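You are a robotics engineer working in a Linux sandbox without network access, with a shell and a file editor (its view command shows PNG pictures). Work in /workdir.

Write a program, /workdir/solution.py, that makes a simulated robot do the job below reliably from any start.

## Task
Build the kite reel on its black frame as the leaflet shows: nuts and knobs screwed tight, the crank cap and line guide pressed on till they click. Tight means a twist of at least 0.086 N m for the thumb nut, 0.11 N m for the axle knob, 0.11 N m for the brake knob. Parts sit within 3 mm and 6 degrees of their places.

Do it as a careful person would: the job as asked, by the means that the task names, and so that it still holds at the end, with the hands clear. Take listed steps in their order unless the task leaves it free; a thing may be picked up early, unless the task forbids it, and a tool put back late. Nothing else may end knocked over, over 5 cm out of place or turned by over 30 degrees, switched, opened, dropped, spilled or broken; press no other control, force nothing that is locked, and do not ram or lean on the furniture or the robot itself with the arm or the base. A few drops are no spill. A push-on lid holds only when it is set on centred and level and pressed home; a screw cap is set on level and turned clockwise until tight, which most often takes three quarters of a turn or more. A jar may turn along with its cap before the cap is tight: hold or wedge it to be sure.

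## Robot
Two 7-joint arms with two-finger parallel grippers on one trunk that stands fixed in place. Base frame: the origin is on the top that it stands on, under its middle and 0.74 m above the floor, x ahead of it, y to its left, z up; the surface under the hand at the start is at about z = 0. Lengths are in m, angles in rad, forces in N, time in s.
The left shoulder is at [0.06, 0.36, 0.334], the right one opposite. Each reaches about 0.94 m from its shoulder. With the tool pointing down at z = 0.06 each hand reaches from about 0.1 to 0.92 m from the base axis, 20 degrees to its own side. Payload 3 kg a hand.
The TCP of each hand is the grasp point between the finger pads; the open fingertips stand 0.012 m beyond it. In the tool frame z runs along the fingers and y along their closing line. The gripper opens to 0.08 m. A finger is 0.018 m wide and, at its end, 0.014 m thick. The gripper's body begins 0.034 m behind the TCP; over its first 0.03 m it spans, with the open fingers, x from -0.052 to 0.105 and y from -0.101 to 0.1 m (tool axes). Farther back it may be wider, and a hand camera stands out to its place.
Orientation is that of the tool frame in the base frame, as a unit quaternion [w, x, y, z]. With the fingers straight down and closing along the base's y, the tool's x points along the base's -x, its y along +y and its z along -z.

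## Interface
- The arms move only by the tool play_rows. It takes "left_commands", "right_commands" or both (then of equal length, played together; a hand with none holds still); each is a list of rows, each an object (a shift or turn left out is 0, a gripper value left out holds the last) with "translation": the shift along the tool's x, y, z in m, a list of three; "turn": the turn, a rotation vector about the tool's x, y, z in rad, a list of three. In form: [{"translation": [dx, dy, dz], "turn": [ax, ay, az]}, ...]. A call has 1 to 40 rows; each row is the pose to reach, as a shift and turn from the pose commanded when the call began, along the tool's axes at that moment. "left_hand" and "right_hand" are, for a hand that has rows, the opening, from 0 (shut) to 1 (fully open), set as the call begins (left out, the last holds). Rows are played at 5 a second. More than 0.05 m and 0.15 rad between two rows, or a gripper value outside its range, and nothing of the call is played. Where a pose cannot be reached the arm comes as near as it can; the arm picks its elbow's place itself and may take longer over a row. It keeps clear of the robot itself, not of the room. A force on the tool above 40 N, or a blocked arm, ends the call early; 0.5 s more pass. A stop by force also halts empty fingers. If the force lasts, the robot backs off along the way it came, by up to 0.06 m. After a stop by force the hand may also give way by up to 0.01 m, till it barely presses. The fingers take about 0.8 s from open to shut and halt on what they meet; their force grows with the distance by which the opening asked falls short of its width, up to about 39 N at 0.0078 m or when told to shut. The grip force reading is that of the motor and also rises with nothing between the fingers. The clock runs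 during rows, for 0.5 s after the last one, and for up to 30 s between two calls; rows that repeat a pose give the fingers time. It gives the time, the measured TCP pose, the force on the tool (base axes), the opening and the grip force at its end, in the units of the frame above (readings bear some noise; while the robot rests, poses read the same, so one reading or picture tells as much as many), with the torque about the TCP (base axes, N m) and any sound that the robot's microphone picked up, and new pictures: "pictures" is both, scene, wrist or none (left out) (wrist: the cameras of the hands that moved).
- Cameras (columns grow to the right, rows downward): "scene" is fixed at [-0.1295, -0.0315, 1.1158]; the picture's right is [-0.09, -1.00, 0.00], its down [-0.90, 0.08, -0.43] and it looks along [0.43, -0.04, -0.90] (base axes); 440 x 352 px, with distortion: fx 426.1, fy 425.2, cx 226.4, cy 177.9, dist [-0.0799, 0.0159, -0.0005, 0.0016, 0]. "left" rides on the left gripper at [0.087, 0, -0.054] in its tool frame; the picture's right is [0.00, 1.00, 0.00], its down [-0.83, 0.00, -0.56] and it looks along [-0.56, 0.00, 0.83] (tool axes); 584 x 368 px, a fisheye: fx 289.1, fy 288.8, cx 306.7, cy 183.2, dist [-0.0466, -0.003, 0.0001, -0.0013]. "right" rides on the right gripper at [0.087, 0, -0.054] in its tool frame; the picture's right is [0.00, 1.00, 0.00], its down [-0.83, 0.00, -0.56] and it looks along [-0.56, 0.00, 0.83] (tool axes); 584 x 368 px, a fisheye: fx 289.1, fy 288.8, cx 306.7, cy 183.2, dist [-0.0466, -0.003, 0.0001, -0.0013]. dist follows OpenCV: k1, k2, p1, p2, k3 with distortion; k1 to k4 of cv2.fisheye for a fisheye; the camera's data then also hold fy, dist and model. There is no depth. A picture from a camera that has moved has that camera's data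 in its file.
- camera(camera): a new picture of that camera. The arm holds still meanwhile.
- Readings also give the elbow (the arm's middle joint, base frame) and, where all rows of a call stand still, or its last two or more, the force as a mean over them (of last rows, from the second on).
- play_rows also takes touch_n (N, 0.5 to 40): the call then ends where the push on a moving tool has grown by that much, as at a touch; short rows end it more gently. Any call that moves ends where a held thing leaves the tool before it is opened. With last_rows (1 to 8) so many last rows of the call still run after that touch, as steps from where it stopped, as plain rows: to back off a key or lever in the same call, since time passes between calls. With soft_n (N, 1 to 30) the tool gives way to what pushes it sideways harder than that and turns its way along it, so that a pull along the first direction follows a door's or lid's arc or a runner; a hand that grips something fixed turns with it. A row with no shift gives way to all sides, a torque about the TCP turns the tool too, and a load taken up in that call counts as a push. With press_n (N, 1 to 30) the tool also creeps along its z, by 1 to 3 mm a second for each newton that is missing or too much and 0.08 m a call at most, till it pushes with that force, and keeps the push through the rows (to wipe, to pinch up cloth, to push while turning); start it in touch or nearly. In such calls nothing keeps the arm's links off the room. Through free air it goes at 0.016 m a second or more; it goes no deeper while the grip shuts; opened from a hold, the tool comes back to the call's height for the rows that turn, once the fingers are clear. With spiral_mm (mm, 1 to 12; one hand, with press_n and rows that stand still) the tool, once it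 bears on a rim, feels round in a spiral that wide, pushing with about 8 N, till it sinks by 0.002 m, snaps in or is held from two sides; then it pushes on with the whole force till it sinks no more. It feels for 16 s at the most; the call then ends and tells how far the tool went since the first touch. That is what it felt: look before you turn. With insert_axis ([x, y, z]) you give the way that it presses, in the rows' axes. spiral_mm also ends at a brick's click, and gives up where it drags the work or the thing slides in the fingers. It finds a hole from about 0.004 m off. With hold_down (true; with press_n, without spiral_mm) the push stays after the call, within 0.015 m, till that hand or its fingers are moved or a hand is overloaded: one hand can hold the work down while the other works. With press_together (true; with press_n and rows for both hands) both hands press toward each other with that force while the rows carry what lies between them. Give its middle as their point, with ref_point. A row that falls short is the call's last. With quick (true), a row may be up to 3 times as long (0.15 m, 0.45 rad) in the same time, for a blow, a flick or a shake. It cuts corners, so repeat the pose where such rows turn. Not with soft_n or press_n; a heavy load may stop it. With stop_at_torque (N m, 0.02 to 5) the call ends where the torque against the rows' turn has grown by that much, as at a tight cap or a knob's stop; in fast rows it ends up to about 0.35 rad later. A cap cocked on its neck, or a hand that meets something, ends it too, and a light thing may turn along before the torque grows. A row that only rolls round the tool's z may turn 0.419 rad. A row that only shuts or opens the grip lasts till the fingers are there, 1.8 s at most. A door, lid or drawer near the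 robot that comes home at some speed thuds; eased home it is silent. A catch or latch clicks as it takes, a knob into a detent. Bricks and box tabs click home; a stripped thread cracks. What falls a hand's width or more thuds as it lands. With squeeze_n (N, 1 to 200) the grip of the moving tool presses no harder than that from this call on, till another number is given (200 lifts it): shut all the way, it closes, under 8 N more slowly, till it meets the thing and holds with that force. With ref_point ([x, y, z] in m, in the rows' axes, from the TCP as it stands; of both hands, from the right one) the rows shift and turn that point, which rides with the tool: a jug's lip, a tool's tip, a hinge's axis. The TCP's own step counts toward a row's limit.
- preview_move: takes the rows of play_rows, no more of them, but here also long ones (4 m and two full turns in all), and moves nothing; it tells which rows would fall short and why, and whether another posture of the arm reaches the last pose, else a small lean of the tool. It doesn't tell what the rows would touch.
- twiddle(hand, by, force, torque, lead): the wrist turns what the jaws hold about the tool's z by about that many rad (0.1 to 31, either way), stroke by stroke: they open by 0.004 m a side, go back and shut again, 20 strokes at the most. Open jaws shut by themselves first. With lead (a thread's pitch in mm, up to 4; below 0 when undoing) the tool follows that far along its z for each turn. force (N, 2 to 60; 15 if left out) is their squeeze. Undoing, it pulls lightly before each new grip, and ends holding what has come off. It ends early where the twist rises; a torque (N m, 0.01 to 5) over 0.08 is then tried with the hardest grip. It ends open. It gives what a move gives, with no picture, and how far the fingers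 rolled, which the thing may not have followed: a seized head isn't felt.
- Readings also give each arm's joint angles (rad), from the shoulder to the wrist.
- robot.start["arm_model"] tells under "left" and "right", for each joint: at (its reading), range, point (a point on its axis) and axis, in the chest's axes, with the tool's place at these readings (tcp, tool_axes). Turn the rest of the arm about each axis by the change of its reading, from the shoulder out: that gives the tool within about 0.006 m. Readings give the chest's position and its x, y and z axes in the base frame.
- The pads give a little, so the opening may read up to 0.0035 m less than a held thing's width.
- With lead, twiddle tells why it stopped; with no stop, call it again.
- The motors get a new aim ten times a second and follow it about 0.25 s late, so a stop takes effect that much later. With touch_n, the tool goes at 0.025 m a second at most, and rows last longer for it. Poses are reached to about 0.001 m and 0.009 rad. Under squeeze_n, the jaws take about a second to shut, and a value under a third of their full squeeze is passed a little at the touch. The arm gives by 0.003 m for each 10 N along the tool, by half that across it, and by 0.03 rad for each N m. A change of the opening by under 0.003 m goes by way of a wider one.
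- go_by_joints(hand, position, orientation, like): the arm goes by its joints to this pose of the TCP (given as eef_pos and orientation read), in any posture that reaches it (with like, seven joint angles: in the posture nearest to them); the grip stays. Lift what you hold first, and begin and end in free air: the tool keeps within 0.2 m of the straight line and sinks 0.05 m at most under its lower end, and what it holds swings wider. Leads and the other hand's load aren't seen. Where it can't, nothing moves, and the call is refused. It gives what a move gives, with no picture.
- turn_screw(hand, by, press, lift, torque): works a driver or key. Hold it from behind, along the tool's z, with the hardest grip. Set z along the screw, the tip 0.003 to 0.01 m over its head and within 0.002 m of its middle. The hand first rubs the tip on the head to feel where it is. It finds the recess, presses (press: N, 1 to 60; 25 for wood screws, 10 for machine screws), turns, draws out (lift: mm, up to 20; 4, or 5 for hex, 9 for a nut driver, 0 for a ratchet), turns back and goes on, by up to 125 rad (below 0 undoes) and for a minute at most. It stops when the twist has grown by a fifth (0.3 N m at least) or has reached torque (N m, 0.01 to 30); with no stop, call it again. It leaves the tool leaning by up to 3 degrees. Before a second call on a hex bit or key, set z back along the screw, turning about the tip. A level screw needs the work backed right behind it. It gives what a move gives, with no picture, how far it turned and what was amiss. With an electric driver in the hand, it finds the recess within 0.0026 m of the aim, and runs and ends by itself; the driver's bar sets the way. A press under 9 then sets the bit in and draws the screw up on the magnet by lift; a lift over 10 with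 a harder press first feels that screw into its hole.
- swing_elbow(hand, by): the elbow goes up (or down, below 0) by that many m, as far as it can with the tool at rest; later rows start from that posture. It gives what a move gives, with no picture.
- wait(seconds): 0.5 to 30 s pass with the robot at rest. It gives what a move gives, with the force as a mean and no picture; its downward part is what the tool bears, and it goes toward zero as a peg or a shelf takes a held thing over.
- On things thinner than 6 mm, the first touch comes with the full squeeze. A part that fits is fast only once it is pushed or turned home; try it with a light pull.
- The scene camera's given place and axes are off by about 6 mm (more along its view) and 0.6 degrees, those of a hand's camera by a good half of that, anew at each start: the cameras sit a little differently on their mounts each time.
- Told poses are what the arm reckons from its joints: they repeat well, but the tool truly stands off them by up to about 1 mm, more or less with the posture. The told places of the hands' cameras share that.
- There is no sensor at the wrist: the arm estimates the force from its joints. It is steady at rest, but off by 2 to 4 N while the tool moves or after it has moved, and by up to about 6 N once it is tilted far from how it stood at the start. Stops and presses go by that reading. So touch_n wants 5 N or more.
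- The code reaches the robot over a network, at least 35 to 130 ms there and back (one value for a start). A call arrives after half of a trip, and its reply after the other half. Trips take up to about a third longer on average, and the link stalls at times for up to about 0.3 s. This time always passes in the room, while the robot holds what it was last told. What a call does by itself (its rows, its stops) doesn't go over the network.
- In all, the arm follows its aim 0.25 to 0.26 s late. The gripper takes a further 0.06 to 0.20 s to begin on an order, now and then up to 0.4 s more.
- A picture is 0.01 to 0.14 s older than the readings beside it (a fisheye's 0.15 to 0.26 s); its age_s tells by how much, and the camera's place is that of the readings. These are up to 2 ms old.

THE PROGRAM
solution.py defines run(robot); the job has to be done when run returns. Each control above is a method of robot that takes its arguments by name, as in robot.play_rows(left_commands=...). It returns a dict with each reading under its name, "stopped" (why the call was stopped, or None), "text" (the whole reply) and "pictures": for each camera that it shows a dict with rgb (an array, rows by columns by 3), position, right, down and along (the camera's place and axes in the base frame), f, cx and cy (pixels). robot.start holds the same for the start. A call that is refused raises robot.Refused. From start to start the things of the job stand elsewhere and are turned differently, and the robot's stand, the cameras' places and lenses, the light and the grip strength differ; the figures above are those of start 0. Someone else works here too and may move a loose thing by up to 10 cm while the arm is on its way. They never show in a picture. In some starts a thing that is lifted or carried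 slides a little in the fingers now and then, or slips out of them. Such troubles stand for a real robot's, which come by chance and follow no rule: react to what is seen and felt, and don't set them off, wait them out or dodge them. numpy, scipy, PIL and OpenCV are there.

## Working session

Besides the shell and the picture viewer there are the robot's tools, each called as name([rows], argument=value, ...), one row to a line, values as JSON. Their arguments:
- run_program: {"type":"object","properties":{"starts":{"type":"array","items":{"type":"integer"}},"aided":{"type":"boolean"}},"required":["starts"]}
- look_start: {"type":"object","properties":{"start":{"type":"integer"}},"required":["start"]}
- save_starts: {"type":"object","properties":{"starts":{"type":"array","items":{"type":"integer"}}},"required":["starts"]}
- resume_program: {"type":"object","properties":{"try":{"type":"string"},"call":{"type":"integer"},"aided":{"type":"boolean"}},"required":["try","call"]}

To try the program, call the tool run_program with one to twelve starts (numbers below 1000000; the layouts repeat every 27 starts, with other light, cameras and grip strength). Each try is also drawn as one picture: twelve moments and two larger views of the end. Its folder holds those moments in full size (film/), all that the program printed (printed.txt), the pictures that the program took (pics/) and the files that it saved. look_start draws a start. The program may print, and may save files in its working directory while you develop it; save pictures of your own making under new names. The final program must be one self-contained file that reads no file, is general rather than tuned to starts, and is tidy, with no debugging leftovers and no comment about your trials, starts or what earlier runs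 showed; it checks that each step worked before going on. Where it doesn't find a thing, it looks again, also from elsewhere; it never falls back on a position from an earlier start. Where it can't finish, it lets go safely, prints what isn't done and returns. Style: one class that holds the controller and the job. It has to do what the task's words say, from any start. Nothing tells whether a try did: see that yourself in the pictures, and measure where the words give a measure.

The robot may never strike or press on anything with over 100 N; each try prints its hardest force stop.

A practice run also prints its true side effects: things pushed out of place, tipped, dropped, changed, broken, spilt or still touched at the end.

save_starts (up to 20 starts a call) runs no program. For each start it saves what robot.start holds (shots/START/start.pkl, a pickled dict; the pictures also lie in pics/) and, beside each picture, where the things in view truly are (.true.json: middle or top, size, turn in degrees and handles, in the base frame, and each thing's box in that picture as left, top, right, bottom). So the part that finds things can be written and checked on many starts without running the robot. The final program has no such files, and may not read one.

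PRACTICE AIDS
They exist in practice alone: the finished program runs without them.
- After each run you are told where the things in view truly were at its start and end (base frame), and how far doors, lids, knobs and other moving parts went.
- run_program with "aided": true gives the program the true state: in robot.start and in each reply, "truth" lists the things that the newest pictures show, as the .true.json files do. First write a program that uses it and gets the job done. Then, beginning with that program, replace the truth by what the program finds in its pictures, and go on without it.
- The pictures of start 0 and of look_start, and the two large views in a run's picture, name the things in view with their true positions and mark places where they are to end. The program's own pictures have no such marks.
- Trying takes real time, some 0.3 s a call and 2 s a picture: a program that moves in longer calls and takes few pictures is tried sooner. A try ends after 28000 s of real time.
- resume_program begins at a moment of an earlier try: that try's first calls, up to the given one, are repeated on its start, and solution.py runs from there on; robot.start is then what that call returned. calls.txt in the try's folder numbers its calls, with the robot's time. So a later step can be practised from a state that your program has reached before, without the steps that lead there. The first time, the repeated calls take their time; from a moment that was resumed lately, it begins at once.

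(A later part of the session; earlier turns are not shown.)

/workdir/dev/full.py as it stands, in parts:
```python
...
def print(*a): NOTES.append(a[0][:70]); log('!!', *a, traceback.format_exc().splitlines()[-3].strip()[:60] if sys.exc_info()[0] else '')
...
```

View /workdir/view/m.png

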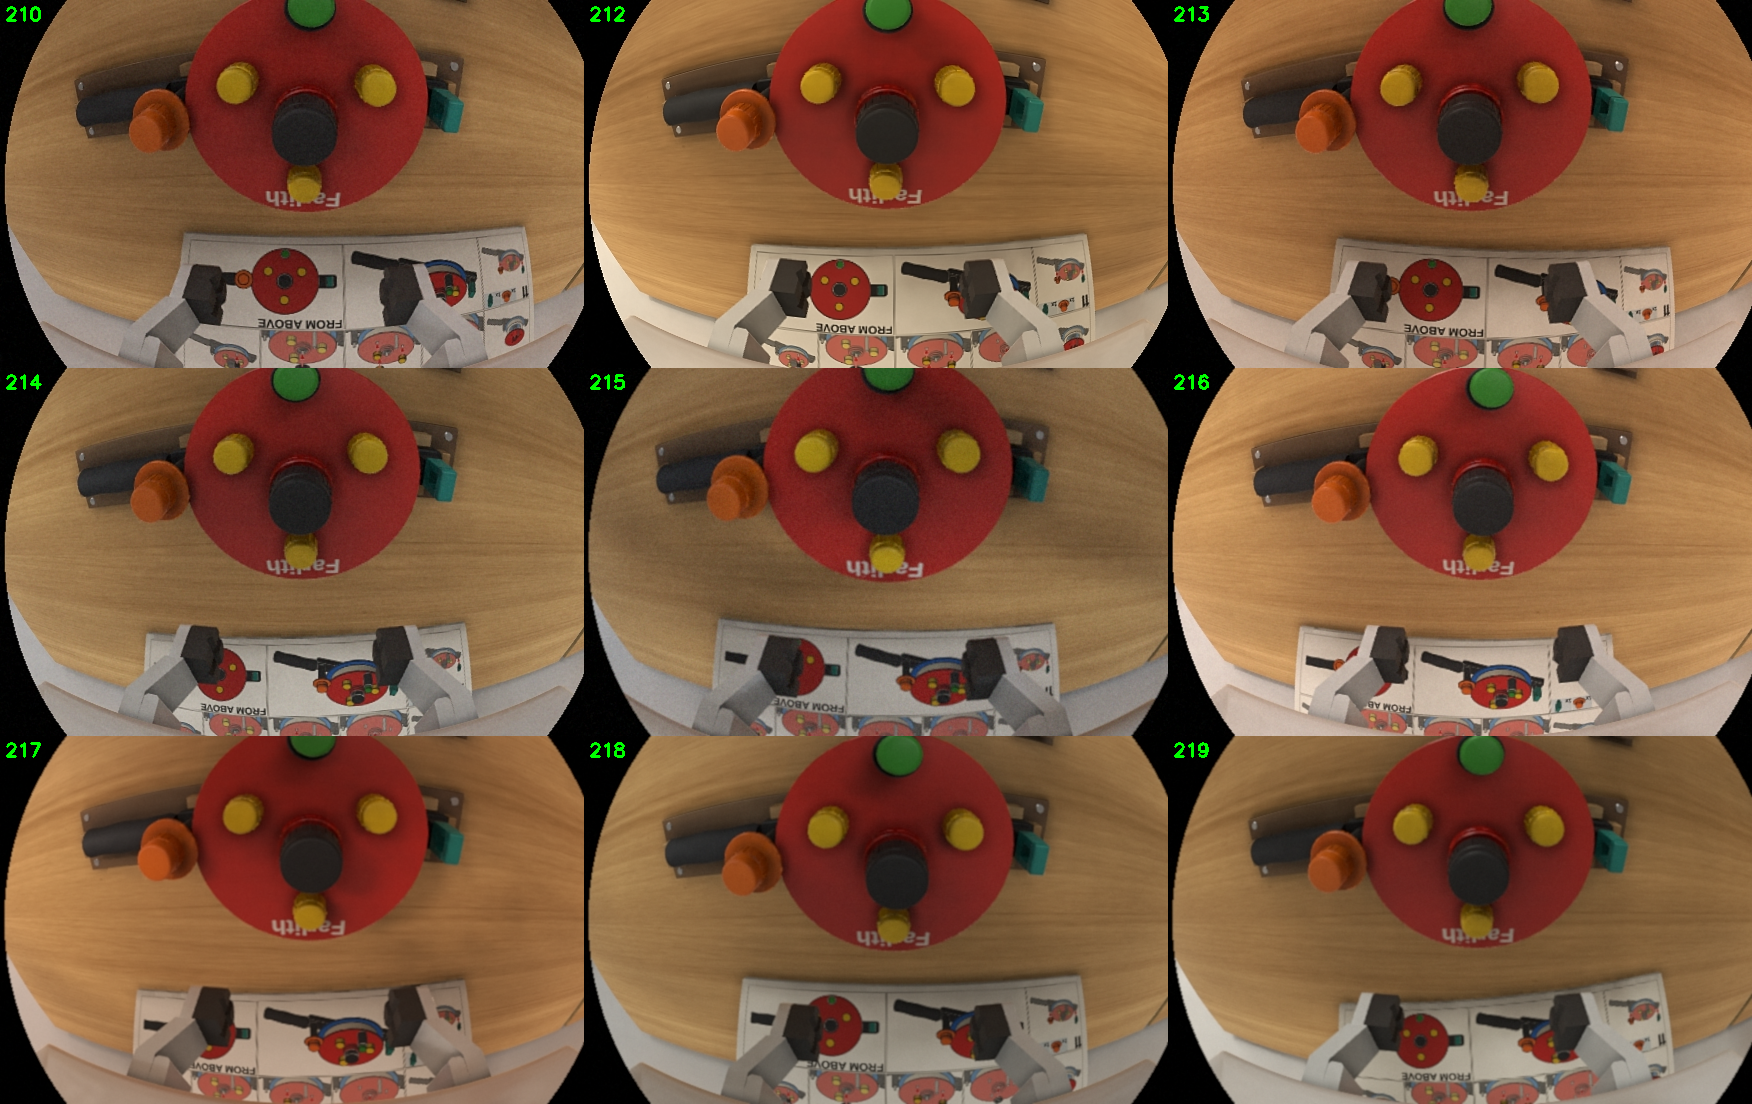

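```bash
cd /workdir && ls -l --time-style=full-iso solution.py && wc -l solution.py && python3 -c "import ast;t=ast.parse(open('solution.py').read());print([(type(n).__name__,n.name) for n in t.body if isinstance(n,(ast.ClassDef,ast.FunctionDef))])"; grep -nE "open\(|pickle|truth|imread|imwrite|np\.load|np\.save" solution.py | head
```

```text
-rw-r--r-- 1 agent agent 111043 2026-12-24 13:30:23.585073265 +0000 solution.py
2028 solution.py
[('FunctionDef', 'rot'), ('FunctionDef', 'wrap'), ('FunctionDef', 'heading'), ('FunctionDef', 'tool_axes'), ('FunctionDef', 'tool_yaw'), ('FunctionDef', 'make_pose'), ('FunctionDef', 'pose_axes'), ('FunctionDef', 'toppled'), ('FunctionDef', 'part_depth'), ('FunctionDef', 'resting_pose'), ('FunctionDef', 'middle_of'), ('FunctionDef', 'floor_of'), ('FunctionDef', 'fallen'), ('FunctionDef', 'pose_grid'), ('FunctionDef', 'grown'), ('FunctionDef', 'moved'), ('FunctionDef', 'hand_solids'), ('FunctionDef', 'hand_depth'), ('FunctionDef', 'edges_of'), ('FunctionDef', 'hidden'), ('FunctionDef', 'tones_of'), ('FunctionDef', 'name_colours'), ('FunctionDef', 'blobs_in'), ('FunctionDef', 'thing'), ('FunctionDef', 'distance'), ('FunctionDef', 'top_points'), ('FunctionDef', 'joint_frames'), ('FunctionDef', 'arm_balls'), ('FunctionDef', 'ball_gap'), ('FunctionDef', 'shoulder_distance'), ('FunctionDef', 'base_distance'), ('FunctionDef', 'base_bearing'), ('FunctionDef', 'base_gap'), ('FunctionDef', 'strain'), ('FunctionDef', 'rest_posture'), ('FunctionDef', 'postures'), ('ClassDef', 'ReelBuilder'), ('FunctionDef', 'run')]
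```

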